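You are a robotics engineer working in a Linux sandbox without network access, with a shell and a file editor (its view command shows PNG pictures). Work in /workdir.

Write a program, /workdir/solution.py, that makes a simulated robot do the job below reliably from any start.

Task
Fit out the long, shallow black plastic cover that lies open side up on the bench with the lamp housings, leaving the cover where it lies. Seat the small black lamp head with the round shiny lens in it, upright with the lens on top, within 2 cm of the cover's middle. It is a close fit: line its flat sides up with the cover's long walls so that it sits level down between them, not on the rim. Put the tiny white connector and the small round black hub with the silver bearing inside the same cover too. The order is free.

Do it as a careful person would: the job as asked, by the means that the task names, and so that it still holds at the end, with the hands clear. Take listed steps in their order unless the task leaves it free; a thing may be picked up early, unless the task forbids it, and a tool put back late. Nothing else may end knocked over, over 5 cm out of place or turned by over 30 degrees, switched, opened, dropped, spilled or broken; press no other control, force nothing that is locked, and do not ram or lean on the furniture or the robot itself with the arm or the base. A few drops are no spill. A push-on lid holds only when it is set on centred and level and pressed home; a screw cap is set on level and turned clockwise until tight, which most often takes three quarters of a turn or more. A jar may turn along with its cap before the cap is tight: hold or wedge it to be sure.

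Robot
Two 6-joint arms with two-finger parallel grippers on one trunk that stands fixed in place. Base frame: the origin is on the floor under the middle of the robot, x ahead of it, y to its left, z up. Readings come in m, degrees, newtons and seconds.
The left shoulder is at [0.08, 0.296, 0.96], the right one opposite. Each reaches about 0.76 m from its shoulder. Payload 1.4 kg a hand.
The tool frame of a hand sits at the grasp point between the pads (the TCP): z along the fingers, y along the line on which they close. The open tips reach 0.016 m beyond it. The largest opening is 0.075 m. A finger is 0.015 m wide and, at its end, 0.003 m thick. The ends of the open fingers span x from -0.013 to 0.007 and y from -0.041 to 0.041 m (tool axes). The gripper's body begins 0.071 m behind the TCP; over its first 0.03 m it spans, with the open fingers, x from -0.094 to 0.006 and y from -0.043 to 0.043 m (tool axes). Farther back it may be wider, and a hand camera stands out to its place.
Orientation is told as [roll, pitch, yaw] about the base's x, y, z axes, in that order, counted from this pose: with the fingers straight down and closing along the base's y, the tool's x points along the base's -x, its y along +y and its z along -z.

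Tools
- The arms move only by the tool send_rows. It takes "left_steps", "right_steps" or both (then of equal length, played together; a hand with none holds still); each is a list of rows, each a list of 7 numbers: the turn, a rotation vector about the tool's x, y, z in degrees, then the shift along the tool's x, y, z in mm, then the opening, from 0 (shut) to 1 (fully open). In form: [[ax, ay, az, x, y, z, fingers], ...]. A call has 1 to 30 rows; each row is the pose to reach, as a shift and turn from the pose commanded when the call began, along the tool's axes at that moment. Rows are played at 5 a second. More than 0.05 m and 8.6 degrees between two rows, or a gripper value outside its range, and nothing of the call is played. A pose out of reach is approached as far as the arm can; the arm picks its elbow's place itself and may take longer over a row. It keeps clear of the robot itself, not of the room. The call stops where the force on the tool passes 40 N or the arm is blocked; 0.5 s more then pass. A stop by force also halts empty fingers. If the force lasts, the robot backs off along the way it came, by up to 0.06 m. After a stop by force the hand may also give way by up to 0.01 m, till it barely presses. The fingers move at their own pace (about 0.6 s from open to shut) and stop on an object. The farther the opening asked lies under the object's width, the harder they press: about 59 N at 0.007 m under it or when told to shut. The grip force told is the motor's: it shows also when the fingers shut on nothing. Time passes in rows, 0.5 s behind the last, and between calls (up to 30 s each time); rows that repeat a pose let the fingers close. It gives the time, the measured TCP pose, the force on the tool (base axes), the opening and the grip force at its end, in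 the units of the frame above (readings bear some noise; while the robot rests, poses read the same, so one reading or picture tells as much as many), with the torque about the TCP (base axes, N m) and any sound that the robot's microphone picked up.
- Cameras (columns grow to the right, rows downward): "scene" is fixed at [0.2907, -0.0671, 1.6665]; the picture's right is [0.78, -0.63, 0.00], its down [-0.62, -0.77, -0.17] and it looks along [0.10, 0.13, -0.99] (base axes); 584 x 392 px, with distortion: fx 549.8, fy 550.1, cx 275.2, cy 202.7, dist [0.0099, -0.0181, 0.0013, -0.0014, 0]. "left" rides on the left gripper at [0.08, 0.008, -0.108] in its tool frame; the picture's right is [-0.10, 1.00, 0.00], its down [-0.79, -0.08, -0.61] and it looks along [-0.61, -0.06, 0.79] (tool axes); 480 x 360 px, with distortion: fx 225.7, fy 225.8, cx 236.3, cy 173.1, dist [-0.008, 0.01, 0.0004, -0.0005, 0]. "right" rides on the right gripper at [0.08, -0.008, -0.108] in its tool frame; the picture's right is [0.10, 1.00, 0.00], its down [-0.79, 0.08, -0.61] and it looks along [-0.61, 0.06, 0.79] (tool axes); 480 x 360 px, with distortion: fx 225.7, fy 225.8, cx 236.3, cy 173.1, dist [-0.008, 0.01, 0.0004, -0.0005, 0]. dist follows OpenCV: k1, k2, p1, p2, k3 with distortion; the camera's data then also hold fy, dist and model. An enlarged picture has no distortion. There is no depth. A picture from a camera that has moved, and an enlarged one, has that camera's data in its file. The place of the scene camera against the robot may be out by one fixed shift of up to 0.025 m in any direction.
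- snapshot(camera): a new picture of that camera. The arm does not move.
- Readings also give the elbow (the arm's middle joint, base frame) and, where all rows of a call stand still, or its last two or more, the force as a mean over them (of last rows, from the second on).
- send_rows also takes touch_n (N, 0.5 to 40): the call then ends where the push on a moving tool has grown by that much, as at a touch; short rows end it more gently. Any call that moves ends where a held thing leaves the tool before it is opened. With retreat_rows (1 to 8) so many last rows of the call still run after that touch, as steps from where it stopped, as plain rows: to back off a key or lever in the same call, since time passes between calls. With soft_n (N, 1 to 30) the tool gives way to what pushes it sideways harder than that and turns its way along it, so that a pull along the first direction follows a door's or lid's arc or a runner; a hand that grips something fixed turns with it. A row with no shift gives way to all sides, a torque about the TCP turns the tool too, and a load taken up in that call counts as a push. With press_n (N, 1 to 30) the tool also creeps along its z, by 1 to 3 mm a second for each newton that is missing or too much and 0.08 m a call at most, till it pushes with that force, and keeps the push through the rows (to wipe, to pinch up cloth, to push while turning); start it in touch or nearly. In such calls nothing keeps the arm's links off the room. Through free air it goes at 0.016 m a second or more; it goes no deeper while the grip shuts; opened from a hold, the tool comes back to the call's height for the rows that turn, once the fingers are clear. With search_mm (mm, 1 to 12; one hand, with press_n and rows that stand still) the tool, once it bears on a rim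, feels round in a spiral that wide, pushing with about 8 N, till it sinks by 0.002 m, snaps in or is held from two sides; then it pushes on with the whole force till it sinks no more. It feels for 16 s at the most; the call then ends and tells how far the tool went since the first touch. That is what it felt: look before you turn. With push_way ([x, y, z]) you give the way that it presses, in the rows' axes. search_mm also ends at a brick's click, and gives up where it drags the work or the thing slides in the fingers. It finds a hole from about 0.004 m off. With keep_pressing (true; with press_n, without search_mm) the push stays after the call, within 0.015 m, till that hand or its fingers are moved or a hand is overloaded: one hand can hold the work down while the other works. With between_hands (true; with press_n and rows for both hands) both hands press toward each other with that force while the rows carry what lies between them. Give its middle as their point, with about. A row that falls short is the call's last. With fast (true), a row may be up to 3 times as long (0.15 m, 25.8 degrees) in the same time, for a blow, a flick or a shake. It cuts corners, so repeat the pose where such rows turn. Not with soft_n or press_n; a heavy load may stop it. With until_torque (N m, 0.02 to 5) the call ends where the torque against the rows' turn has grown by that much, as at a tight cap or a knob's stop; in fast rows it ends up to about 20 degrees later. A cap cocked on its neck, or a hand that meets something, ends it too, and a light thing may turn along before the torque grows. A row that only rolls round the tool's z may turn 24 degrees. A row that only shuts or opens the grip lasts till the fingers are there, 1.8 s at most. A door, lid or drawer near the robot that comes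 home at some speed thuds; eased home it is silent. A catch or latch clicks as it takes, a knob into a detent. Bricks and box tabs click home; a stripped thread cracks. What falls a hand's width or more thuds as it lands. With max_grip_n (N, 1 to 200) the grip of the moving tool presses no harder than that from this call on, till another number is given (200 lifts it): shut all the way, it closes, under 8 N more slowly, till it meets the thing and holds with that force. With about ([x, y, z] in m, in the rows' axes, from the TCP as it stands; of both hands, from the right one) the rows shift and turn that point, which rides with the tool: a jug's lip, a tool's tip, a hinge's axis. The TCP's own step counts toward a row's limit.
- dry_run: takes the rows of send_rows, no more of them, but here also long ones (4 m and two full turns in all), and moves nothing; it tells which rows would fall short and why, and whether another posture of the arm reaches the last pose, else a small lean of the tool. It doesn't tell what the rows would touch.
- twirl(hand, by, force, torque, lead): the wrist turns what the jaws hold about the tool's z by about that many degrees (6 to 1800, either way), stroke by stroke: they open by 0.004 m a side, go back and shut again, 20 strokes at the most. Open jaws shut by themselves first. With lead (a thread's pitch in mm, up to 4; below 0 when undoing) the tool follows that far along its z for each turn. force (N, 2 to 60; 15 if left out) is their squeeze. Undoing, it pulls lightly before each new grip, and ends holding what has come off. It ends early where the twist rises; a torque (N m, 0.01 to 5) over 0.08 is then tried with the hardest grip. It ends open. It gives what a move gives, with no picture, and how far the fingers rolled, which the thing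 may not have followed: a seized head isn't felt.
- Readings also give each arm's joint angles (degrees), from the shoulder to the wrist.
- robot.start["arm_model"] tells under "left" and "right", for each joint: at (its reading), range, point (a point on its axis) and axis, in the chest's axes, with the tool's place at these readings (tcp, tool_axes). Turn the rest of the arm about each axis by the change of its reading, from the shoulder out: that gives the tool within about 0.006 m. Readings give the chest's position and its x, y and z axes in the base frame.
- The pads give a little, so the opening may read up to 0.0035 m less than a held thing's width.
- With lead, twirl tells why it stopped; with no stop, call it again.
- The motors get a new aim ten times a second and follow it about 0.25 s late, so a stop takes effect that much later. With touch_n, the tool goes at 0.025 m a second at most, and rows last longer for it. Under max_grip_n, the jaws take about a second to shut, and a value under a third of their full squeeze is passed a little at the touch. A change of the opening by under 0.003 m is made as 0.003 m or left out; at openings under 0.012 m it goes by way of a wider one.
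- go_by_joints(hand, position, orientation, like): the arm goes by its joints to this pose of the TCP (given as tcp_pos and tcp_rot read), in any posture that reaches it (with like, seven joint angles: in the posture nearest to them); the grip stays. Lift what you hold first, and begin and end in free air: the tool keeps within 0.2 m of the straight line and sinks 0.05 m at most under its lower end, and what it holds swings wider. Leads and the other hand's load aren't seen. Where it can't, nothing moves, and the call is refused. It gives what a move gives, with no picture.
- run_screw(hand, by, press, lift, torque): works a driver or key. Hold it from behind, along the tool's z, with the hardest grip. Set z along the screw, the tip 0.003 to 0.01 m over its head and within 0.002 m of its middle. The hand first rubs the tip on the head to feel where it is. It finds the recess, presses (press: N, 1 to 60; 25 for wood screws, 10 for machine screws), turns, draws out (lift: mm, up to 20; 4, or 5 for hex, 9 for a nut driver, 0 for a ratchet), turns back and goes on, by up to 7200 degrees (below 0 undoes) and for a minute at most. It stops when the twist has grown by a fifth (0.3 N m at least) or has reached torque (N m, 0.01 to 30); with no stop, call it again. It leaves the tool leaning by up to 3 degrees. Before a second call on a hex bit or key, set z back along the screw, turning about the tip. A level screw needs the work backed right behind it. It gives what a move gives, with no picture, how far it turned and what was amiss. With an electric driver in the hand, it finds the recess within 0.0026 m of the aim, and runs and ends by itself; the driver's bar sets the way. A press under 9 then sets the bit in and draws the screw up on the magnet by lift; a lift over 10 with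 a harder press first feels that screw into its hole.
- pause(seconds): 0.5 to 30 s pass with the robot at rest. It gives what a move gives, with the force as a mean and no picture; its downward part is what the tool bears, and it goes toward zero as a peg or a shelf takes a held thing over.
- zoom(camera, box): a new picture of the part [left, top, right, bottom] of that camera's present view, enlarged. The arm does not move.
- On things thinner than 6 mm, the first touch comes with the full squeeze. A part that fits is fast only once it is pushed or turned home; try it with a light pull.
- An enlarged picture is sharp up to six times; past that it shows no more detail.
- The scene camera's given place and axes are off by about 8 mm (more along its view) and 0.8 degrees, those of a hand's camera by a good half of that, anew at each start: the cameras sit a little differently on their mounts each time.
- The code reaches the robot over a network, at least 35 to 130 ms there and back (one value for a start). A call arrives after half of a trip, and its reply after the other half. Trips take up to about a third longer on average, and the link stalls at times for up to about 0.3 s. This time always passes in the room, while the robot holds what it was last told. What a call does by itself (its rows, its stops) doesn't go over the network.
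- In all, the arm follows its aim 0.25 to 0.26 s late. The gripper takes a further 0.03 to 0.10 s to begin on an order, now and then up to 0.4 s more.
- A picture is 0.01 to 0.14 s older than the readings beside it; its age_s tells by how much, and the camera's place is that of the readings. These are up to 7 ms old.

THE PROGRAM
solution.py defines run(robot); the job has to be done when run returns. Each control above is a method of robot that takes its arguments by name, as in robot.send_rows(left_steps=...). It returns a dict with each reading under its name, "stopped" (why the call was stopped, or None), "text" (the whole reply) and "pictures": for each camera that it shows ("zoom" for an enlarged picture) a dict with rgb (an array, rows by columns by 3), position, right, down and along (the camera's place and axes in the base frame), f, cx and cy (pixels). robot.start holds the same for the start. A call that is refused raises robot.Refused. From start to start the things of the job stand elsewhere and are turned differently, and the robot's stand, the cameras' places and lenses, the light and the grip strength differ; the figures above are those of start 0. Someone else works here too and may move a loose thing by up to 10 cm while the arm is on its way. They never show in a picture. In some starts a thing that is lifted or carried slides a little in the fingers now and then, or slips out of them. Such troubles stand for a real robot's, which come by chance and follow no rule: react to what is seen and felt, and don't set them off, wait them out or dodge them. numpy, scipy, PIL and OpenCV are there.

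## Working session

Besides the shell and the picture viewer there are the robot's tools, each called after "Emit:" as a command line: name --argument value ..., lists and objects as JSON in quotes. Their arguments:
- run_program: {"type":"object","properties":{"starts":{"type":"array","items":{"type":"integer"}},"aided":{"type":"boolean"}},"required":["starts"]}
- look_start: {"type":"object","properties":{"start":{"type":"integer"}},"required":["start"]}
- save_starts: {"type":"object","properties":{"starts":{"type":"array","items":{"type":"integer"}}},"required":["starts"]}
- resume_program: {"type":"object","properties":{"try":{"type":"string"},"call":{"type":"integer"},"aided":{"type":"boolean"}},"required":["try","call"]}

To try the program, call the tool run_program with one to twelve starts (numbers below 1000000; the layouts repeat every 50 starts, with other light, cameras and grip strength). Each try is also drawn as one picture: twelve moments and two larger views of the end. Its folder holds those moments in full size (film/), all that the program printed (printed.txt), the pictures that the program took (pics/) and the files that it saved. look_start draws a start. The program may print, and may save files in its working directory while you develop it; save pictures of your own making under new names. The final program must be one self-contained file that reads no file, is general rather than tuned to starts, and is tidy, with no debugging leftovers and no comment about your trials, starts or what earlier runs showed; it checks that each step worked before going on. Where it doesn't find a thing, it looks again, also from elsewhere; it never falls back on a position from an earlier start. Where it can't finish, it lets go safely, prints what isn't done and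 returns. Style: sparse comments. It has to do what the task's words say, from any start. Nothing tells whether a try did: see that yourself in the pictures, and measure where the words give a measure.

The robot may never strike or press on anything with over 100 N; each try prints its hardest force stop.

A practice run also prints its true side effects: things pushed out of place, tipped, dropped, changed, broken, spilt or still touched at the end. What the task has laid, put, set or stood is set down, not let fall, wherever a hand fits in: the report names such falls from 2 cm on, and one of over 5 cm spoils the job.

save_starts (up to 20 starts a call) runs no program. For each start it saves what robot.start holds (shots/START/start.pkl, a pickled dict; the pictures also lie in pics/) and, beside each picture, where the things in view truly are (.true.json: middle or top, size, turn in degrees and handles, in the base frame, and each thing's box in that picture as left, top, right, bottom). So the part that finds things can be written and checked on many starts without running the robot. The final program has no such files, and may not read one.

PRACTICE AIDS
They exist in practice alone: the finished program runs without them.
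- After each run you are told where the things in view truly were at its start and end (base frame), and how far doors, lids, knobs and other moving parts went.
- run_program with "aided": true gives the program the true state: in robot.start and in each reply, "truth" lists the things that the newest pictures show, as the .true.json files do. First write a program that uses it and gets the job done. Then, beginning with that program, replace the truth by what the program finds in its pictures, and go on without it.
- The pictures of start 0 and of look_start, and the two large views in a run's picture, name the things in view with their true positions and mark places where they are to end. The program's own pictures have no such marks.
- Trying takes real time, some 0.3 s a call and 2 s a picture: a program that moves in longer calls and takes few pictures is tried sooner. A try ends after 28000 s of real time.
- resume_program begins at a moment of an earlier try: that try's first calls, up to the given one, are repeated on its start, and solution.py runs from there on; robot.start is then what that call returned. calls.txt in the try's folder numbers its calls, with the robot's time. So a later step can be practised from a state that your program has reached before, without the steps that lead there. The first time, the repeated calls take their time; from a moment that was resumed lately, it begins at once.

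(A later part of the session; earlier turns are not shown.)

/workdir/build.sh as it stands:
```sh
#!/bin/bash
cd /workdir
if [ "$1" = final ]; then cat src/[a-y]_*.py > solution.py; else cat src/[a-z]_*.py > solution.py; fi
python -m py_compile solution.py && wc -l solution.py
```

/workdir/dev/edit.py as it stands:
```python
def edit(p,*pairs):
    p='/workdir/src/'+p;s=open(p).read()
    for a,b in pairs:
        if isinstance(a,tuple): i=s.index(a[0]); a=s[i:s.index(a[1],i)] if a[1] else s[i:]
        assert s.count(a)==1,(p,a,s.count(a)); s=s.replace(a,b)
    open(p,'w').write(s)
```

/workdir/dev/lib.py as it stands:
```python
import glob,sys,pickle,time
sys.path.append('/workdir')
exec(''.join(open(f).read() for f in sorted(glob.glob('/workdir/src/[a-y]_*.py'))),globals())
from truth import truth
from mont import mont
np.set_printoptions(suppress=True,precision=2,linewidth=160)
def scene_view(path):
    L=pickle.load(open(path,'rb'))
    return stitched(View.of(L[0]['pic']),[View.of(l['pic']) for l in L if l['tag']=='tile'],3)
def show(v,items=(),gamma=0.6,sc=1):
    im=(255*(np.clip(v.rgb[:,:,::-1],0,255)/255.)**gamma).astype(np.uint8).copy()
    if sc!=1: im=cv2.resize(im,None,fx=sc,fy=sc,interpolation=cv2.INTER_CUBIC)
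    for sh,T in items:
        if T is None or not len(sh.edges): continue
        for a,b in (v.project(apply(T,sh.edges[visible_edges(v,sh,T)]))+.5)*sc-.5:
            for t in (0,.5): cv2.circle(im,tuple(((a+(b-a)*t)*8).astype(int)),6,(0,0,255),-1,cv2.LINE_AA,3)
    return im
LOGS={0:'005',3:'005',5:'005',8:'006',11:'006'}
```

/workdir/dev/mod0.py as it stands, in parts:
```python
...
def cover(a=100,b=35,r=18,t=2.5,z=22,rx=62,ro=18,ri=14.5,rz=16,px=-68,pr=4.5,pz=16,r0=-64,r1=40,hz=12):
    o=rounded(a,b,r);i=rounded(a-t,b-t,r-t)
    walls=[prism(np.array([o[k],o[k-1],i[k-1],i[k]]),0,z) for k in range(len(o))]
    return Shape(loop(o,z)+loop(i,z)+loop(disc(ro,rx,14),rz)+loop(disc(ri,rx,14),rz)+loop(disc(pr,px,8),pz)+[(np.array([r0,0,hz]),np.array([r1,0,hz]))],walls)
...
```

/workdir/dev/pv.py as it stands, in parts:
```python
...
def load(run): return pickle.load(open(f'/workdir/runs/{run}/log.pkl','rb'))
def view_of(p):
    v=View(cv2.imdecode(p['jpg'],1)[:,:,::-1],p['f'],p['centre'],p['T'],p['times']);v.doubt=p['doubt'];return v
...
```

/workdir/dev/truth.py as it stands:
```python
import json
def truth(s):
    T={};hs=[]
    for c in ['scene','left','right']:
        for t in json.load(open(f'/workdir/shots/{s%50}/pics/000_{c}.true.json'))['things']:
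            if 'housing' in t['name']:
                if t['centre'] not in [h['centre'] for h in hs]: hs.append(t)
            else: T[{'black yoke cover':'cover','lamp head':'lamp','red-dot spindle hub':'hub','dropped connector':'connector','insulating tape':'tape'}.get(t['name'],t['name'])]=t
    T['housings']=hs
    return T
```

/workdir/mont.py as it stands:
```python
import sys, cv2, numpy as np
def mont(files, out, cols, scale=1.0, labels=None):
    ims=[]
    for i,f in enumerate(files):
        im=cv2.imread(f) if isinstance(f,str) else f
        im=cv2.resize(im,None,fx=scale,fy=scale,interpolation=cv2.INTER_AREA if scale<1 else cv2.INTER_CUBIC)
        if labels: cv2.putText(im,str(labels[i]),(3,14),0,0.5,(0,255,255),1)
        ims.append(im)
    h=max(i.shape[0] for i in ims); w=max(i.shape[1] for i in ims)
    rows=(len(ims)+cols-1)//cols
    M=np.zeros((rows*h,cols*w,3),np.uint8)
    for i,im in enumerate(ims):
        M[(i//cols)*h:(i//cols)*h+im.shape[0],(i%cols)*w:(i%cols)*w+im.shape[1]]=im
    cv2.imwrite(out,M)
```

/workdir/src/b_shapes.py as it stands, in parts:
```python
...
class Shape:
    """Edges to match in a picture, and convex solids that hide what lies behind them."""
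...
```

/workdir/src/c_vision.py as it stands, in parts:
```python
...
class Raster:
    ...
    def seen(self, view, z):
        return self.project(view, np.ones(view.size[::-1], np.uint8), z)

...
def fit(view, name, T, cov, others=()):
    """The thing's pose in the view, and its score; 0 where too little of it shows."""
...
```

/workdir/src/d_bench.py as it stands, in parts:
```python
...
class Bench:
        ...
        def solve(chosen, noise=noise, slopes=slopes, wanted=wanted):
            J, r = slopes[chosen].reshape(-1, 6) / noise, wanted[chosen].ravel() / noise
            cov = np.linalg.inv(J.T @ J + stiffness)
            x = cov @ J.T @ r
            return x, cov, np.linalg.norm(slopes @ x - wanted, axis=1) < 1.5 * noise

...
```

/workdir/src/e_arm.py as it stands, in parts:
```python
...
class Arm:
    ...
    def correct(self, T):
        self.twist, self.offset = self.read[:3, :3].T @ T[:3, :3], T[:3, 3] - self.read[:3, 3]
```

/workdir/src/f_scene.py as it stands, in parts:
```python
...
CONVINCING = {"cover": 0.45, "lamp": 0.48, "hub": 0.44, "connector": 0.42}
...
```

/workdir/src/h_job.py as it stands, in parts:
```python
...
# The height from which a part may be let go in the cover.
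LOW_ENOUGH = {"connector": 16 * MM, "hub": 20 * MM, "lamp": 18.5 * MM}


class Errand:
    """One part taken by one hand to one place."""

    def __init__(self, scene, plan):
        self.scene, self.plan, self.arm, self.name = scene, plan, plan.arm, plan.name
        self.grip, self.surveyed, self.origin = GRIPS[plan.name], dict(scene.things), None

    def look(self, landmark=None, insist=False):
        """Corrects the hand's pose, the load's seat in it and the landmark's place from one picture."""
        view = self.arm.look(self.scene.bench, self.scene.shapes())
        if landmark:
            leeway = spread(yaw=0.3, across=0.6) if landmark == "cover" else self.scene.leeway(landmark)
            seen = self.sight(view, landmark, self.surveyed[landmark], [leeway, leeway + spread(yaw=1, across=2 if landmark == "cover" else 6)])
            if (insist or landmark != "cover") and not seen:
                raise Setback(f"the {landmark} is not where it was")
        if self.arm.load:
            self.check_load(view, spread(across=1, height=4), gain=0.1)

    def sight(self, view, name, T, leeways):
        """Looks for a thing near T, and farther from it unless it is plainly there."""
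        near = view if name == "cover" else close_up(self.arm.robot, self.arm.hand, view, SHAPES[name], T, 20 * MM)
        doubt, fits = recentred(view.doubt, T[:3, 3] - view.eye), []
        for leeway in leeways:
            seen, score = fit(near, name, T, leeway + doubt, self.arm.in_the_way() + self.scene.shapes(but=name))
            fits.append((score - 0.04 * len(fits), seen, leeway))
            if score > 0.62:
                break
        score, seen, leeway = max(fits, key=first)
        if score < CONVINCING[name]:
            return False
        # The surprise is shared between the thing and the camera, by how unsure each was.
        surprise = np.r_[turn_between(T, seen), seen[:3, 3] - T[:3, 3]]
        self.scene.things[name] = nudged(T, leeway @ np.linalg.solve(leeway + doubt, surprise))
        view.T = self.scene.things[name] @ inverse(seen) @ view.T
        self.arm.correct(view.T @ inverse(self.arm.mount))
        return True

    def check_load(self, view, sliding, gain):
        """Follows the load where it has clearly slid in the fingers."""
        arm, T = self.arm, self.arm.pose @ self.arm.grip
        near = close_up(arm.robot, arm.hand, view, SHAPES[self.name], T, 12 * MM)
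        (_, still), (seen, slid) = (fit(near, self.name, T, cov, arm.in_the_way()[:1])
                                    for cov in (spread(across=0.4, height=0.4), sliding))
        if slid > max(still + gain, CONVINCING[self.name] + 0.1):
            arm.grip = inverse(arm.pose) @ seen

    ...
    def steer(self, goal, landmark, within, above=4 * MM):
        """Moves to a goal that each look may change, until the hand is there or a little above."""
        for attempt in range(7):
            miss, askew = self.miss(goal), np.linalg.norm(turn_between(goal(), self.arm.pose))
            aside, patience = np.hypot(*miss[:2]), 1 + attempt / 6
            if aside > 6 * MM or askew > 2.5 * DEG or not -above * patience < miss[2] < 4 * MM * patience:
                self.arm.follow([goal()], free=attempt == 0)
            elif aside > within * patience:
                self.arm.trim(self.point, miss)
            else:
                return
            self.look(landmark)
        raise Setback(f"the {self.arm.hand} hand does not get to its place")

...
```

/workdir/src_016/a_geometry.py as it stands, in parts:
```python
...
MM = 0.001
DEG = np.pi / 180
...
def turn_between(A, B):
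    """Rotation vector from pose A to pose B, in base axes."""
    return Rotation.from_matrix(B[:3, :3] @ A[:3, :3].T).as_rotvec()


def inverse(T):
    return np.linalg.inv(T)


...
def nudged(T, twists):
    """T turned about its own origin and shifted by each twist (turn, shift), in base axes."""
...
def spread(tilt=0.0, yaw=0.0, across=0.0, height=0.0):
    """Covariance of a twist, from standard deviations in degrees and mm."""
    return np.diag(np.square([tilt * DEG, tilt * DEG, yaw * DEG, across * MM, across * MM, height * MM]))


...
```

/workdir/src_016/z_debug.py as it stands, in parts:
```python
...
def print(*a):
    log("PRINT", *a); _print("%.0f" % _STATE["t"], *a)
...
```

```bash
cd /workdir && cat dev/sm.sh dev/lg.sh; dev/sm.sh 019; dev/lg.sh 019_start0 200 222; echo; dev/lg.sh 019_start4 40 135
```

```text
#!/bin/bash
# summary of runs: sm.sh 016
for d in /workdir/runs/$1_start*; do echo "== $(basename $d)"; grep -h "PLAN\|PRINT\|LETGO\|STOPPED\|SOUND\|END\|real\|Error" $d/log.txt | sed 's/  */ /g; s/\[ /[/g; s/ \]/]/g; s/connector/con/' | awk '/PLAN/{print $1,$2,$3,$4,$6,$10,$11,$12,$13,$14,$15,$16,$18; next} /END cover/{next} {print}' | sed 's/| true \[[^]]*\]//' | cut -c1-150; done
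#!/bin/bash
# usage: lg.sh run t0 t1 [grep -v pattern]
awk -v a=$2 -v b=$3 '$1>=a && $1<=b' /workdir/runs/$1/log.txt | grep -v "${4:-locate True}" | sed 's/  */ /g; s/\[ /[/g; s/ \]/]/g; s/connector/con/' | cut -c1-190
== 019_start0
54.2 PLAN con right 5.8 r[0. -5. 117.5] cover [-49.5 11.5 15.9] 0.038
 115.5 LETGO con [-50.8 10.6 14.7] r[0.6 -40.7 -95.6]  yaw 41.0 tilt 0 z [4. 10.] rel [-48.6 15.3 7.]
125.4 PLAN hub left 5.1 r[0. -50. -49.1] cover [-44. -9. 13.] 0.038
 174.8 LETGO hub [-46.6 -9.9 13.7] r[-1. -0.3 -96.8]  yaw 176.0 tilt 18 z [1. 39.] rel [-47.7 -13. 20.]
185.4 PLAN lamp left 2.0 r[0. -45. -8.3] cover [6.4 0. 13.] 0.038
 215.6 PRINT the cover is not where it was
 232.9 LETGO lamp [188.7 123.6 -0.5] r[-0.5 0.6 -52.2]  yaw -99.0 tilt 0 z [0. 56.]
241.5 PLAN lamp left 1.9 r[0. -45. -9.2] cover [6.3 0. 13.] 0.038
 290.1 LETGO lamp [3.2 3.6 14.3] r[-0.7 4.7 -91.]  yaw -137.0 tilt 7 z [9. 72.] rel [2.6 5.8 41.]
299.9 PLAN lamp left 1.9 r[10.6 -46.7 -54.9] cover [5.3 0. 13.] 0.038
 345.1 LETGO lamp [4.9 3.9 14.7] r[-0.1 5.2 -90.8]  yaw -137.0 tilt 4 z [11. 70.] rel [2.6 5.8 41.]
 355.1 PRINT done
 355.1 END con  yaw 41.0 tilt 0 z [4. 10.] rel [-48.6 15.3 7.]
 355.1 END hub  yaw 176.0 tilt 17 z [1. 39.] rel [-46.9 -13.7 20.]
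 355.1 END lamp  yaw -137.0 tilt 4 z [11. 70.] rel [2.6 5.8 41.]
 355.1 real 407.4719669818878 calls 380
== 019_start4
55.3 PLAN con right 6.2 r[0. -25. 52.7] cover [-49. -17. 3.] 0.038
 93.0 PRINT the right hand does not get to its place
102.3 PLAN con right 6.6 r[-0. -15. -37.8] cover [-49.1 -15.3 3.8] 0.038
 128.7 PRINT the con is not where it was
139.7 PLAN con right 3.1 r[-0. -5. -33.8] cover [-49.2 -13.9 5.1] 0.038
 192.7 LETGO con [-50.8 -13.3 10.7] r[-1. 20.2 -87.5]  yaw 127.0 tilt 0 z [4. 10.] rel [-50.5 -14.7 7.]
202.3 PLAN hub left 4.6 r[-0. -45. -39.3] cover [-44. 9. 13.] 0.038
 245.7 LETGO hub [-44.1 9.8 13.4] r[0.7 0.1 160.]  yaw 55.0 tilt 18 z [2. 39.] rel [-45.5 13.5 21.]
256.9 PLAN lamp right 1.1 r[0. -20. 34.6] cover [7.5 0. 13.] 0.038
 302.8 LETGO lamp [7.1 -4.4 13.6] r[5.2 -0.1 -179.3]  yaw -145.0 tilt 3 z [11. 70.] rel [5.2 -4.8 41.]
 311.7 PRINT done
 311.7 END con  yaw 127.0 tilt 0 z [4. 10.] rel [-51.1 -15.5 7.]
 311.7 END hub  yaw 55.0 tilt 18 z [2. 39.] rel [-45.5 13.5 20.]
 311.7 END lamp  yaw -145.0 tilt 4 z [11. 70.] rel [5.2 -4.8 41.]
 311.7 real 332.7144649028778 calls 305
 201.7 move #186 l [409.3 55.7 41.6] r[0. -45. -8.3] miss [-0.2 0.3 2.6] [-0. -0.1 0.] open 75.0 F [0.6, 0.6, 1.6]
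 201.7 fit #81 lamp 0.71 [414.6 54.8 -0.8] r[0.3 -0.1 81.1] moved [0. -0.1 -0.8] | true [399. 64.] yaw -99.0 tilt 0 z [0. 56.]
 204.3 jaws 0 0.0557 34.7
 204.3 fit #82 lamp 0.66 [414.5 54.2 -1.] r[-0. 0.1 81.6] moved [0. -0.1 -0.2] | true [399. 63.] yaw -99.0 tilt 0 z [0. 56.]
 204.3 fit #83 lamp 0.68 [413.9 54.4 -1.] r[-0. 0.1 81.6] moved [-0.6 0.1 -0.2] | true [399. 63.] yaw -99.0 tilt 0 z [0. 56.]
 204.3 grip [28.1 0. 35.3] in cover [190.4 122.5 -0.8] r[-0. 0.1 -51.8]
 206.2 move #192 l [409.8 55.5 82.8] r[-0. -45. -8.9] miss [-1. 2.6 -2.2] [0.4 0.6 0.2] open 55.7 F [-0.5, -0.8, -4.1]
 206.2 fit #84 lamp 0.66 [411.9 57.8 33.8] r[0.7 -0.3 81.2] moved [-0.6 -0.1 -1.2] | true [397. 66.] yaw -99.0 tilt 1 z [32. 89.]
 206.2 fit #85 lamp 0.77 [414.4 57.6 30.7] r[0.7 -0.3 81.2] moved [1.9 -0.3 -4.3] | true [397. 66.] yaw -99.0 tilt 1 z [32. 89.]
 206.2 grip [29.6 -0. 39.7] in cover [192.8 120.3 30.7] r[0.7 -0.3 -52.2]
 208.5 move #195 l [461.9 44.4 87.] r[0. -45. -18.2] miss [-1.1 4.1 -4.5] [0.4 0.8 0.1] open 55.7 F [-3.5, 2.2, -0.1]
 208.5 fit #86 lamp 0.73 [466.4 47.4 33.3] r[1.2 -0.3 72.] moved [0.1 -0.1 -0.1] | true [450. 56.] yaw -108.0 tilt 0 z [34. 91.]
 208.5 fit #87 lamp 0.73 [466.5 47.4 33.3] r[1.2 -0.3 72.] moved [0.2 -0.2 -0.1] | true [450. 56.] yaw -108.0 tilt 0 z [34. 91.]
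 208.5 grip [29.6 -0. 39.7] in cover [149.8 89.5 33.4] r[1.2 -0.3 -61.3]
 210.9 move #198 l [516.2 32.9 87.] r[-0. -45. -27.5] miss [-2. 0.6 -3.1] [0.6 0.3 0.1] open 55.7 F [-4.3, 2.4, 0.1]
 210.9 fit #88 lamp 0.74 [519.7 31.5 34.5] r[0.9 -0.6 62.7] moved [0.1 -0.1 -0.1] | true [503. 39.] yaw -118.0 tilt 1 z [35. 92.]
 210.9 fit #89 lamp 0.74 [520.2 31.3 34.1] r[0.9 -0.6 62.7] moved [0.6 -0.4 -0.5] | true [503. 39.] yaw -118.0 tilt 1 z [35. 92.]
 210.9 grip [29.6 -0. 39.7] in cover [101.7 61.6 34.6] r[0.9 -0.6 -70.6]
 213.2 move #201 l [570.5 21.5 87.] r[-0. -45. -37.1] miss [-1.7 0.9 -2.7] [0.1 0.3 0.2] open 55.7 F [-6.1, 1.7, 0.2]
 213.2 fit #90 lamp 0.77 [574.2 19.2 34.5] r[0.6 -0.1 53.2] moved [0.1 -0.2 -0.] | true [557. 27.] yaw -127.0 tilt 0 z [35. 91.] rel [54.1 30.2 63.]
 213.2 fit #91 lamp 0.75 [574.1 19. 34.] r[0.6 -0.1 53.2] moved [-0. -0.3 -0.5] | true [557. 27.] yaw -127.0 tilt 0 z [35. 91.] rel [54.1 30.2 63.]
 213.2 grip [29.6 -0. 39.7] in cover [55.3 30.5 34.5] r[0.6 -0.1 -80.2]
 215.6 move #204 l [624.9 9.9 87.] r[-0. -45. -46.6] miss [0.5 1.4 -0.1] [0.2 0. 0.3] open 55.7 F [-8.3, 1.8, -1.0]
 215.6 fit #92 lamp 0.59 [630.3 7.2 36.6] r[0.7 -0.2 43.6] moved [-0.3 0.5 -0.7] | true [613. 14.] yaw -137.0 tilt 1 z [33. 91.] rel [6.4 -1.9 62.]
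 215.6 fit #93 lamp 0.80 [630.6 6.4 33.1] r[0.7 -0.2 43.6] moved [-0. -0.3 -4.2] | true [613. 14.] yaw -137.0 tilt 1 z [33. 91.] rel [6.4 -1.9 62.]
 215.6 grip [32.4 -0.3 42.9] in cover [7.1 -1.7 33.1] r[0.7 -0.2 -89.8]
 215.6 fit #94 cover 0.44 [634.2 -0.3 -0.7] r[-0. -0.1 133.1] moved [-0.1 -0.3 -0.7] | true [616. 8.] yaw 133.0 tilt 0 z [0. 22.]
 215.6 fit #95 cover 0.45 [633. -1.5 -0.6] r[0. -0.1 131.9] moved [-1.2 -1.6 -0.6] | true [616. 8.] yaw 133.0 tilt 0 z [0. 22.]
 215.6 PRINT the cover is not where it was
 217.6 move #208 l [626.1 11.3 91.4] r[0.2 -44.3 -46.6] miss [-2.8 0.5 -5.2] [0.4 0.8 -0.2] open 55.7 F [-3.4, 2.5, -3.7]
 217.6 fit #96 lamp 0.82 [626.7 7.9 31.9] r[1.6 0.3 43.3] moved [0. -0. -0.] | true [610. 15.] yaw -137.0 tilt 1 z [32. 89.] rel [9.2 -0.4 61.]
 217.6 fit #97 lamp 0.82 [627. 7.4 31.5] r[1.6 0.3 43.3] moved [0.4 -0.6 -0.4] | true [610. 15.] yaw -137.0 tilt 1 z [32. 89.] rel [9.2 -0.4 61.]
 217.6 grip [32.4 -0.3 42.9] in cover [10.9 0.1 31.9] r[1.6 0.3 -90.1]
 219.7 move #211 l [571. 22.4 91.3] r[0.2 -44.6 -37.1] miss [-0.3 0. -4.4] [0.3 0.5 -0.4] open 55.7 F [5.1, -2.6, -2.7]
 219.7 fit #98 lamp 0.76 [577.2 19.8 34.1] r[0.6 0. 52.8] moved [0.1 0.1 0.] | true [560. 27.] yaw -127.0 tilt 1 z [35. 92.] rel [52.1 28. 63.]
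 219.7 fit #99 lamp 0.76 [577.1 19.9 34.1] r[0.6 0. 52.8] moved [0. 0.2 -0.] | true [560. 27.] yaw -127.0 tilt 1 z [35. 92.] rel [52.1 28. 63.]
 219.7 grip [32.4 -0.3 42.9] in cover [53.5 28. 34.1] r[0.6 0. -80.5]

 42.7 move #31 l [272.1 512.1 270.] r[0. -25. 45.] miss [1. -0.1 -1.6] [-0.2 0.3 -0.] open 74.9 F [-1.1, -2.6, -0.8]
 46.8 move #33 r [355.4 -247.9 270.] r[-0. -25. 10.] miss [0.8 0.7 -1.5] [0.4 0.5 -0.2] open 74.9 F [-2.5, -2.0, -2.7]
 49.5 move #35 r [289.8 -107.2 270.] r[0. -25. 40.] miss [0.2 1.6 0.3] [0.2 0.2 0.2] open 74.9 F [-1.0, -2.4, -1.3]
 54.5 move #37 r [272.1 -512.1 270.] r[-0. -25. -45.] miss [0.3 0.7 -2.9] [0.5 0.6 -0.2] open 74.9 F [-1.2, 3.5, -3.7]
 55.3 PLAN con right cost 6.2 [433.2 -54.3 17.] r[0. -25. 52.7] cover [-49. -17. 3.] height 0.038 via [0.4 -0.1]
 73.0 move #39 r [310.6 -135. 270.] r[0. -25. 33.4] miss [-1.3 0.1 -1.1] [0.1 -0.1 0.1] open 74.9 F [-0.8, -2.2, -2.4]
 74.8 jaws 0.031 0.031 0.1
 77.5 move #42 r [410.2 -69.5 117.] r[0. -25. 52.7] miss [0.7 -3.3 -0.3] [-0.1 -0.2 -0.1] open 31.0 F [-5.3, -1.9, -0.4]
 77.5 fit #1 con 0.75 [436.1 -51.5 0.2] r[-0. 0. 144.8] moved [0.5 -0.3 0.2] | true [425. -47.] yaw 145.0 tilt 0 z [0. 6.]
 80.4 move #45 r [433.7 -54.7 38.2] r[0. -25. 54.8] miss [0. 0.2 0.9] [0. 0. -0.1] open 31.0 F [-3.6, -2.1, 0.5]
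 80.4 fit #2 con 0.78 [435.6 -51.4 0.5] r[-0. 0. 141.5] moved [0. -0.2 0.5] | true [425. -47.] yaw 145.0 tilt 0 z [0. 6.]
 82.0 move #48 r [433.1 -54.5 38.5] r[0. -25. 51.5] miss [1.3 0.7 1.8] [0. -0.1 0.2] open 31.0 F [4.1, 2.0, -1.0]
 82.0 fit #3 con 0.77 [436.2 -51.2 0.1] r[0. 0.1 141.9] moved [0.6 -0. 0.1] | true [425. -47.] yaw 145.0 tilt 0 z [0. 6.]
 83.7 move #51 r [433.6 -54.3 22.1] r[0. -25. 52.] miss [0.4 0.4 -0.1] [-0. -0.2 0.2] open 31.0 F [0.2, 0.0, 0.9]
 83.7 fit #4 con 0.77 [435.8 -51.7 0.5] r[-0. 0. 140.8] moved [0.2 -0.5 0.5] | true [425. -47.] yaw 145.0 tilt 0 z [0. 6.]
 85.2 trim [-1.4 -0.9 -0.6]
 85.2 fit #5 con 0.77 [436.4 -51.4 0.6] r[0. 0. 144.5] moved [0.8 -0.2 0.6] | true [425. -47.] yaw 145.0 tilt 0 z [0. 6.]
 86.8 move #57 r [434.1 -54.6 22.6] r[0. -25. 54.5] miss [1.1 -0.2 0.4] [-0.4 -0.1 -0.2] open 31.0 F [-1.8, -0.7, -0.5]
 86.8 fit #6 con 0.78 [435.4 -51.7 0.6] r[-0. 0. 140.7] moved [-0.2 -0.5 0.6] | true [425. -47.] yaw 145.0 tilt 0 z [0. 6.]
 88.3 move #60 r [432.8 -54.7 22.6] r[-0. -25. 50.7] miss [-0.1 1.3 0.7] [0.2 -0.2 0.4] open 31.0 F [4.7, 1.5, -2.7]
 88.3 fit #7 con 0.76 [435.7 -51.6 0.4] r[0.1 0. 144.] moved [0.2 -0.4 0.4] | true [425. -47.] yaw 145.0 tilt 0 z [0. 6.]
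 89.9 move #63 r [433.4 -54.7 22.5] r[0. -25. 54.] miss [1.4 1.1 1.9] [0.5 -0.3 0.1] open 31.0 F [-3.5, -2.3, 1.4]
 89.9 fit #8 con 0.78 [435.4 -51.6 0.6] r[0. 0. 140.7] moved [-0.1 -0.4 0.6] | true [425. -47.] yaw 145.0 tilt 0 z [0. 6.]
 91.5 move #66 r [432.9 -54.7 22.6] r[0. -25. 50.7] miss [-1.4 0.5 -2.3] [-0. 0.1 0.2] open 31.0 F [0.8, -1.0, 0.9]
 91.5 fit #9 con 0.77 [436. -51.3 0.3] r[-0.1 0.1 143.5] moved [0.4 -0.1 0.3] | true [425. -47.] yaw 145.0 tilt 0 z [0. 6.]
 93.0 move #69 r [433.5 -54.5 22.2] r[0. -25. 53.5] miss [0.1 -1.1 -0.9] [-0. 0. -0.2] open 31.0 F [-4.2, -0.6, 1.0]
 93.0 fit #10 con 0.78 [435.5 -51.7 0.6] r[-0. 0. 140.6] moved [-0.1 -0.6 0.6] | true [425. -47.] yaw 145.0 tilt 0 z [0. 6.]
 93.0 PRINT the right hand does not get to its place
 95.5 move #72 r [422.3 -61.8 91.4] r[-0. -24.9 53.4] miss [1.6 1.2 3.2] [0.3 -0.5 0.5] open 31.0 F [6.8, 4.2, -0.8]
 101.6 move #73 r [272.1 -512.1 270.] r[-0. -25. -45.] miss [0.2 -0.3 -1.5] [0.2 0.4 0.1] open 31.0 F [-2.0, 1.8, -0.4]
 102.3 mosaic #11
 102.3 fit #-1 cover 0.82 [522.5 -138. 0.] r[0. 0. -145.3] moved [-0. -0. 0.] | true [511. -134.] yaw -145.0 tilt 0 z [0. 22.]
 102.3 fit #-1 lamp 0.60 [465.9 4.5 0.] r[0. 0. 34.6] moved [0.1 0.4 0.] | true [455. 7.] yaw -143.0 tilt 0 z [0. 56.]
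 102.3 fit #-1 hub 0.53 [563. 217.6 0.] r[0. 0. 0.] moved [0. 0.1 0.] | true [553. 220.] yaw 45.0 tilt 0 z [0. 22.]
 102.3 fit #-1 con 0.71 [435.6 -51.2 0.1] r[0. 0. 142.2] moved [0.1 0.6 0.1] | true [425. -47.] yaw 145.0 tilt 0 z [0. 6.]
 102.3 survey {'con': False, 'hub': False, 'lamp': False} rise 0.006320992726337571
 102.3 cover [522.5 -138. 0.] r[0. 0. -145.3] [0. 0. 0.] r[0. 0. -0.] | true [511. -134.] yaw -145.0 tilt 0 z [0. 22.]
 102.3 lamp [465.9 4.5 0.] r[0. 0. 34.6] [-34.6 -149.3 0.] r[0. 0. 179.9] | true [455. 7.] yaw -143.0 tilt 0 z [0. 56.]
 102.3 hub [563. 217.6 0.] r[0. 0. 0.] [-235.7 -269.4 0.] r[0. 0. 145.3] | true [553. 220.] yaw 45.0 tilt 0 z [0. 22.]
 102.3 con [435.6 -51.2 0.1] r[0. 0. 142.2] [22. -120.9 0.1] r[0. 0. -72.5] | true [425. -47.] yaw 145.0 tilt 0 z [0. 6.]
 102.3 PLAN con right cost 6.6 [433.4 -49.5 17.1] r[-0. -15. -37.8] cover [-49.1 -15.3 3.8] height 0.038 via [0.4 -0.1]
 120.3 move #85 r [309.1 -132.9 270.] r[0. -25. 33.9] miss [-0.3 0.5 -1.6] [0. 0.3 -0.1] open 31.0 F [-2.2, -1.5, -2.8]
 122.1 jaws 0.024 0.024 0.1
 126.0 move #88 r [410.6 -64.8 117.1] r[-0. -15. -37.8] miss [-0.2 0.5 1.] [0. -0.1 0.1] open 24.0 F [-5.7, -4.8, -1.0]
 126.0 fit #12 con 0.77 [436. -51.2 -0.] r[-0. -0. 145.] moved [0.4 -0. -0.1] | true [425. -47.] yaw 145.0 tilt 0 z [0. 6.]
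 128.7 move #91 r [433.7 -49.6 38.] r[0. -15. -35.] miss [0.8 0.2 1.5] [-0.1 -0.3 -0.2] open 24.0 F [-4.1, -2.1, 1.0]
 128.7 fit #13 con 0.07 [437.1 -51.7 0.9] r[0. 0.1 147.] moved [1.6 -0.5 0.8] | true [372. -81.] yaw 149.0 tilt 0 z [0. 6.]
 128.7 fit #14 con 0.24 [455.3 -37.8 0.8] r[-0. 0. 139.1] moved [19.7 13.4 0.7] | true [372. -81.] yaw 149.0 tilt 0 z [0. 6.]
 128.7 PRINT the con is not where it was
 131.3 move #94 r [424.4 -57.5 109.5] r[0.1 -15.4 -35.2] miss [0.8 0.1 1.4] [0.4 -0.1 0.] open 24.0 F [3.3, 3.1, -0.1]
```

```bash
cd /workdir/dev && cat pv.py | head -40; python pv.py 019_start0 92 93 94 95; cd ..; grep -h "fit .* cover" runs/019_start*/log.txt | awk '{print $5}' | tr '\n' ' '
```

```text
from lib import *
def load(run): return pickle.load(open(f'/workdir/runs/{run}/log.pkl','rb'))
def view_of(p):
    v=View(cv2.imdecode(p['jpg'],1)[:,:,::-1],p['f'],p['centre'],p['T'],p['times']);v.doubt=p['doubt'];return v
def draw(p,sc=1,gamma=.6):
    v=view_of(p);items=[]
    for name,T0,T,cov in p['items']:
        items.append((light_outline(v,SHAPES[name].solids[0],T) if name=='connector' else SHAPES[name],T))
    return show(v,items,gamma,sc*480/v.size[0])
if __name__=='__main__':
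    P=load(sys.argv[1])['pics'];ix=[int(a) for a in sys.argv[2:]]
    sc=1 if len(ix)>2 else 1.8
    mont([draw(P[i],sc) for i in ix],'/workdir/v/m1.png',min(len(ix),3),1,['%d %s'%(i,P[i]['label']) for i in ix])
0.75 0.61 0.67 0.58 0.59 0.58 0.59 0.61 0.61 0.57 0.59 0.75 0.80 0.80 0.77 0.81 0.82 0.78 0.75 0.44 0.45 0.72 0.57 0.58 0.60 0.62 0.60 0.60 0.60 0.61 0.58 0.60 0.64 0.67 0.64 0.68 0.54 0.56 0.57 0.58 0.57 0.59 0.59 0.61 0.60 0.62 0.64 0.63 0.66 0.69 0.82 0.82 0.82 0.86 0.88 0.89 0.90 0.90 0.81 0.89 0.89 0.89 0.89 0.89 0.82 0.62 0.62 0.73 0.81 0.80 0.81 0.82 0.81 
```

View /workdir/v/m1.png

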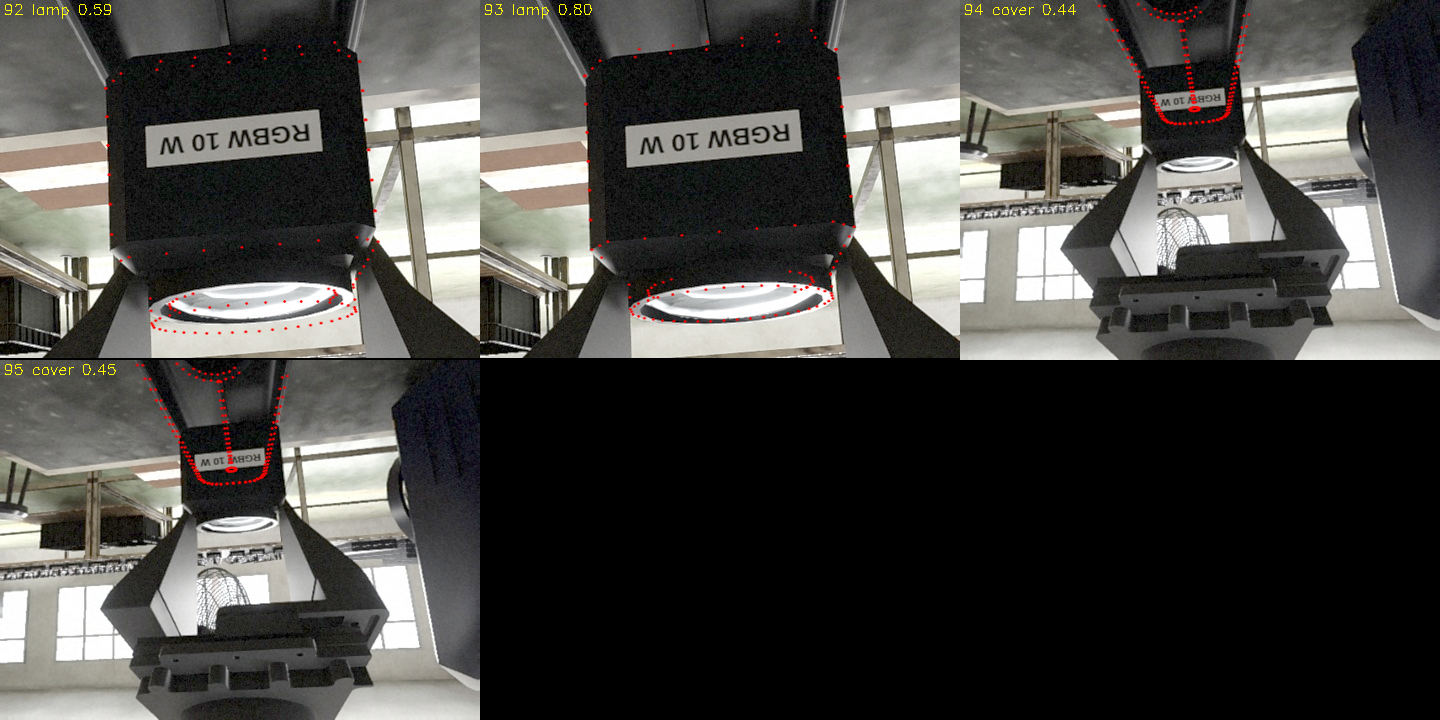

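```bash
cd /workdir/dev && cat lib.py | head -30; cat > t17.py <<'E'
from pv import *
import glob
class S:
    def __init__(s,solids): s.solids=solids; s.faces=[np.unique(ConvexHull(p).equations.round(6),axis=0) for p in solids]
    hides=Shape.hides
rng=np.random.default_rng(1);pos=[];neg=[]
for run in sys.argv[1:]:
    P=[p for p in load(run)['pics'] if p['label'].startswith('cover') and 'others' in p]
    for p in P[::3]:
        v=view_of(p);name,T0,T,cov=p['items'][0];others=[(S(s),W) for s,W in p['others']]
        c=cov+spread(yaw=1,across=2)
        pos.append(fit(v,'cover',T0,c,others)[1])
        for k in range(2):
            a=rng.uniform(0,6.28);r=rng.uniform(0.025,0.1)
            W=nudged(T0,[0,0,rng.normal()*0.15,r*np.cos(a),r*np.sin(a),0])
            neg.append(fit(v,'cover',W,c,others)[1])
print(np.sort(pos).round(2).tolist());print(np.sort(neg).round(2).tolist())
E
python t17.py 019_start0 019_start4; cd ..; grep -h "END cover" runs/01[0-9]_*/log.txt | wc -l
```

```text
import glob,sys,pickle,time
sys.path.append('/workdir')
exec(''.join(open(f).read() for f in sorted(glob.glob('/workdir/src/[a-y]_*.py'))),globals())
from truth import truth
from mont import mont
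np.set_printoptions(suppress=True,precision=2,linewidth=160)
def scene_view(path):
    L=pickle.load(open(path,'rb'))
    return stitched(View.of(L[0]['pic']),[View.of(l['pic']) for l in L if l['tag']=='tile'],3)
def show(v,items=(),gamma=0.6,sc=1):
    im=(255*(np.clip(v.rgb[:,:,::-1],0,255)/255.)**gamma).astype(np.uint8).copy()
    if sc!=1: im=cv2.resize(im,None,fx=sc,fy=sc,interpolation=cv2.INTER_CUBIC)
    for sh,T in items:
        if T is None or not len(sh.edges): continue
        for a,b in (v.project(apply(T,sh.edges[visible_edges(v,sh,T)]))+.5)*sc-.5:
            for t in (0,.5): cv2.circle(im,tuple(((a+(b-a)*t)*8).astype(int)),6,(0,0,255),-1,cv2.LINE_AA,3)
    return im
LOGS={0:'005',3:'005',5:'005',8:'006',11:'006'}
[0.58, 0.58, 0.59, 0.59, 0.59, 0.6, 0.6, 0.61, 0.62, 0.62, 0.65, 0.67, 0.67, 0.73, 0.77, 0.78, 0.81, 0.86, 0.89, 0.89, 0.9]
[0.0, 0.09, 0.1, 0.1, 0.11, 0.12, 0.12, 0.13, 0.14, 0.19, 0.19, 0.2, 0.2, 0.2, 0.21, 0.21, 0.22, 0.23, 0.23, 0.24, 0.24, 0.25, 0.27, 0.33, 0.34, 0.36, 0.37, 0.38, 0.38, 0.39, 0.4, 0.41, 0.41, 0.41, 0.42, 0.44, 0.47, 0.54, 0.54, 0.55, 0.62, 0.63]
16
```

```bash
cd /workdir && python - <<'E'
import sys; sys.path.append('dev')
from edit import edit
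edit('h_job.py',
('''            seen = self.sight(view, landmark, self.surveyed[landmark], [leeway, leeway + spread(yaw=1, across=2 if landmark == "cover" else 6)])
            if (insist or landmark != "cover") and not seen:
''','''            wider = leeway + spread(yaw=1, across=2 if landmark == "cover" else 6)
            score = self.sight(view, landmark, self.surveyed[landmark], [leeway, wider])
            # The hand and its load may hide most of the cover.
            if score < (0.33 * insist if landmark == "cover" else CONVINCING[landmark]):
'''),
('''        """Looks for a thing near T, and farther from it unless it is plainly there."""''','''        """Looks for a thing near T, and farther from it unless it is plainly there. Tells its score."""'''),
(('''        if score < CONVINCING[name]:
            return False''','''    def check_load'''),'''        if score >= CONVINCING[name]:
            # The surprise is shared between the thing and the camera, by how unsure each was.
            surprise = np.r_[turn_between(T, seen), seen[:3, 3] - T[:3, 3]]
            self.scene.things[name] = nudged(T, leeway @ np.linalg.solve(leeway + doubt, surprise))
            view.T = self.scene.things[name] @ inverse(seen) @ view.T
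            self.arm.correct(view.T @ inverse(self.arm.mount))
        return max(score, 0.0)

'''),
('''            if aside > 6 * MM or askew > 2.5 * DEG or not''','''            if aside > 6 * MM or askew > TRUE_ENOUGH[self.name] * patience or not'''),
('''LOW_ENOUGH = {''','''LOW_ENOUGH = {'''),
('''

class Errand:''','''
TRUE_ENOUGH = {"connector": 5 * DEG, "hub": 3 * DEG, "lamp": 2.2 * DEG}


class Errand:'''),
)
E
sed -n 1,55p src/h_job.py; ./build.sh
```

```text
# ---------------------------------------------------------------- the job

TO_WALL, OFF_WALL = 7 * MM, 4 * DEG
# The height from which a part may be let go in the cover.
LOW_ENOUGH = {"connector": 16 * MM, "hub": 20 * MM, "lamp": 18.5 * MM}

TRUE_ENOUGH = {"connector": 5 * DEG, "hub": 3 * DEG, "lamp": 2.2 * DEG}


class Errand:
    """One part taken by one hand to one place."""

    def __init__(self, scene, plan):
        self.scene, self.plan, self.arm, self.name = scene, plan, plan.arm, plan.name
        self.grip, self.surveyed, self.origin = GRIPS[plan.name], dict(scene.things), None

    def look(self, landmark=None, insist=False):
        """Corrects the hand's pose, the load's seat in it and the landmark's place from one picture."""
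        view = self.arm.look(self.scene.bench, self.scene.shapes())
        if landmark:
            leeway = spread(yaw=0.3, across=0.6) if landmark == "cover" else self.scene.leeway(landmark)
            wider = leeway + spread(yaw=1, across=2 if landmark == "cover" else 6)
            score = self.sight(view, landmark, self.surveyed[landmark], [leeway, wider])
            # The hand and its load may hide most of the cover.
            if score < (0.33 * insist if landmark == "cover" else CONVINCING[landmark]):
                raise Setback(f"the {landmark} is not where it was")
        if self.arm.load:
            self.check_load(view, spread(across=1, height=4), gain=0.1)

    def sight(self, view, name, T, leeways):
        """Looks for a thing near T, and farther from it unless it is plainly there. Tells its score."""
        near = view if name == "cover" else close_up(self.arm.robot, self.arm.hand, view, SHAPES[name], T, 20 * MM)
        doubt, fits = recentred(view.doubt, T[:3, 3] - view.eye), []
        for leeway in leeways:
            seen, score = fit(near, name, T, leeway + doubt, self.arm.in_the_way() + self.scene.shapes(but=name))
            fits.append((score - 0.04 * len(fits), seen, leeway))
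            if score > 0.62:
                break
        score, seen, leeway = max(fits, key=first)
        if score >= CONVINCING[name]:
            # The surprise is shared between the thing and the camera, by how unsure each was.
            surprise = np.r_[turn_between(T, seen), seen[:3, 3] - T[:3, 3]]
            self.scene.things[name] = nudged(T, leeway @ np.linalg.solve(leeway + doubt, surprise))
            view.T = self.scene.things[name] @ inverse(seen) @ view.T
            self.arm.correct(view.T @ inverse(self.arm.mount))
        return max(score, 0.0)

    def check_load(self, view, sliding, gain):
        """Follows the load where it has clearly slid in the fingers."""
        arm, T = self.arm, self.arm.pose @ self.arm.grip
        near = close_up(arm.robot, arm.hand, view, SHAPES[self.name], T, 12 * MM)
        (_, still), (seen, slid) = (fit(near, self.name, T, cov, arm.in_the_way()[:1])
                                    for cov in (spread(across=0.4, height=0.4), sliding))
        if slid > max(still + gain, CONVINCING[self.name] + 0.1):
            arm.grip = inverse(arm.pose) @ seen
1624 solution.py
```

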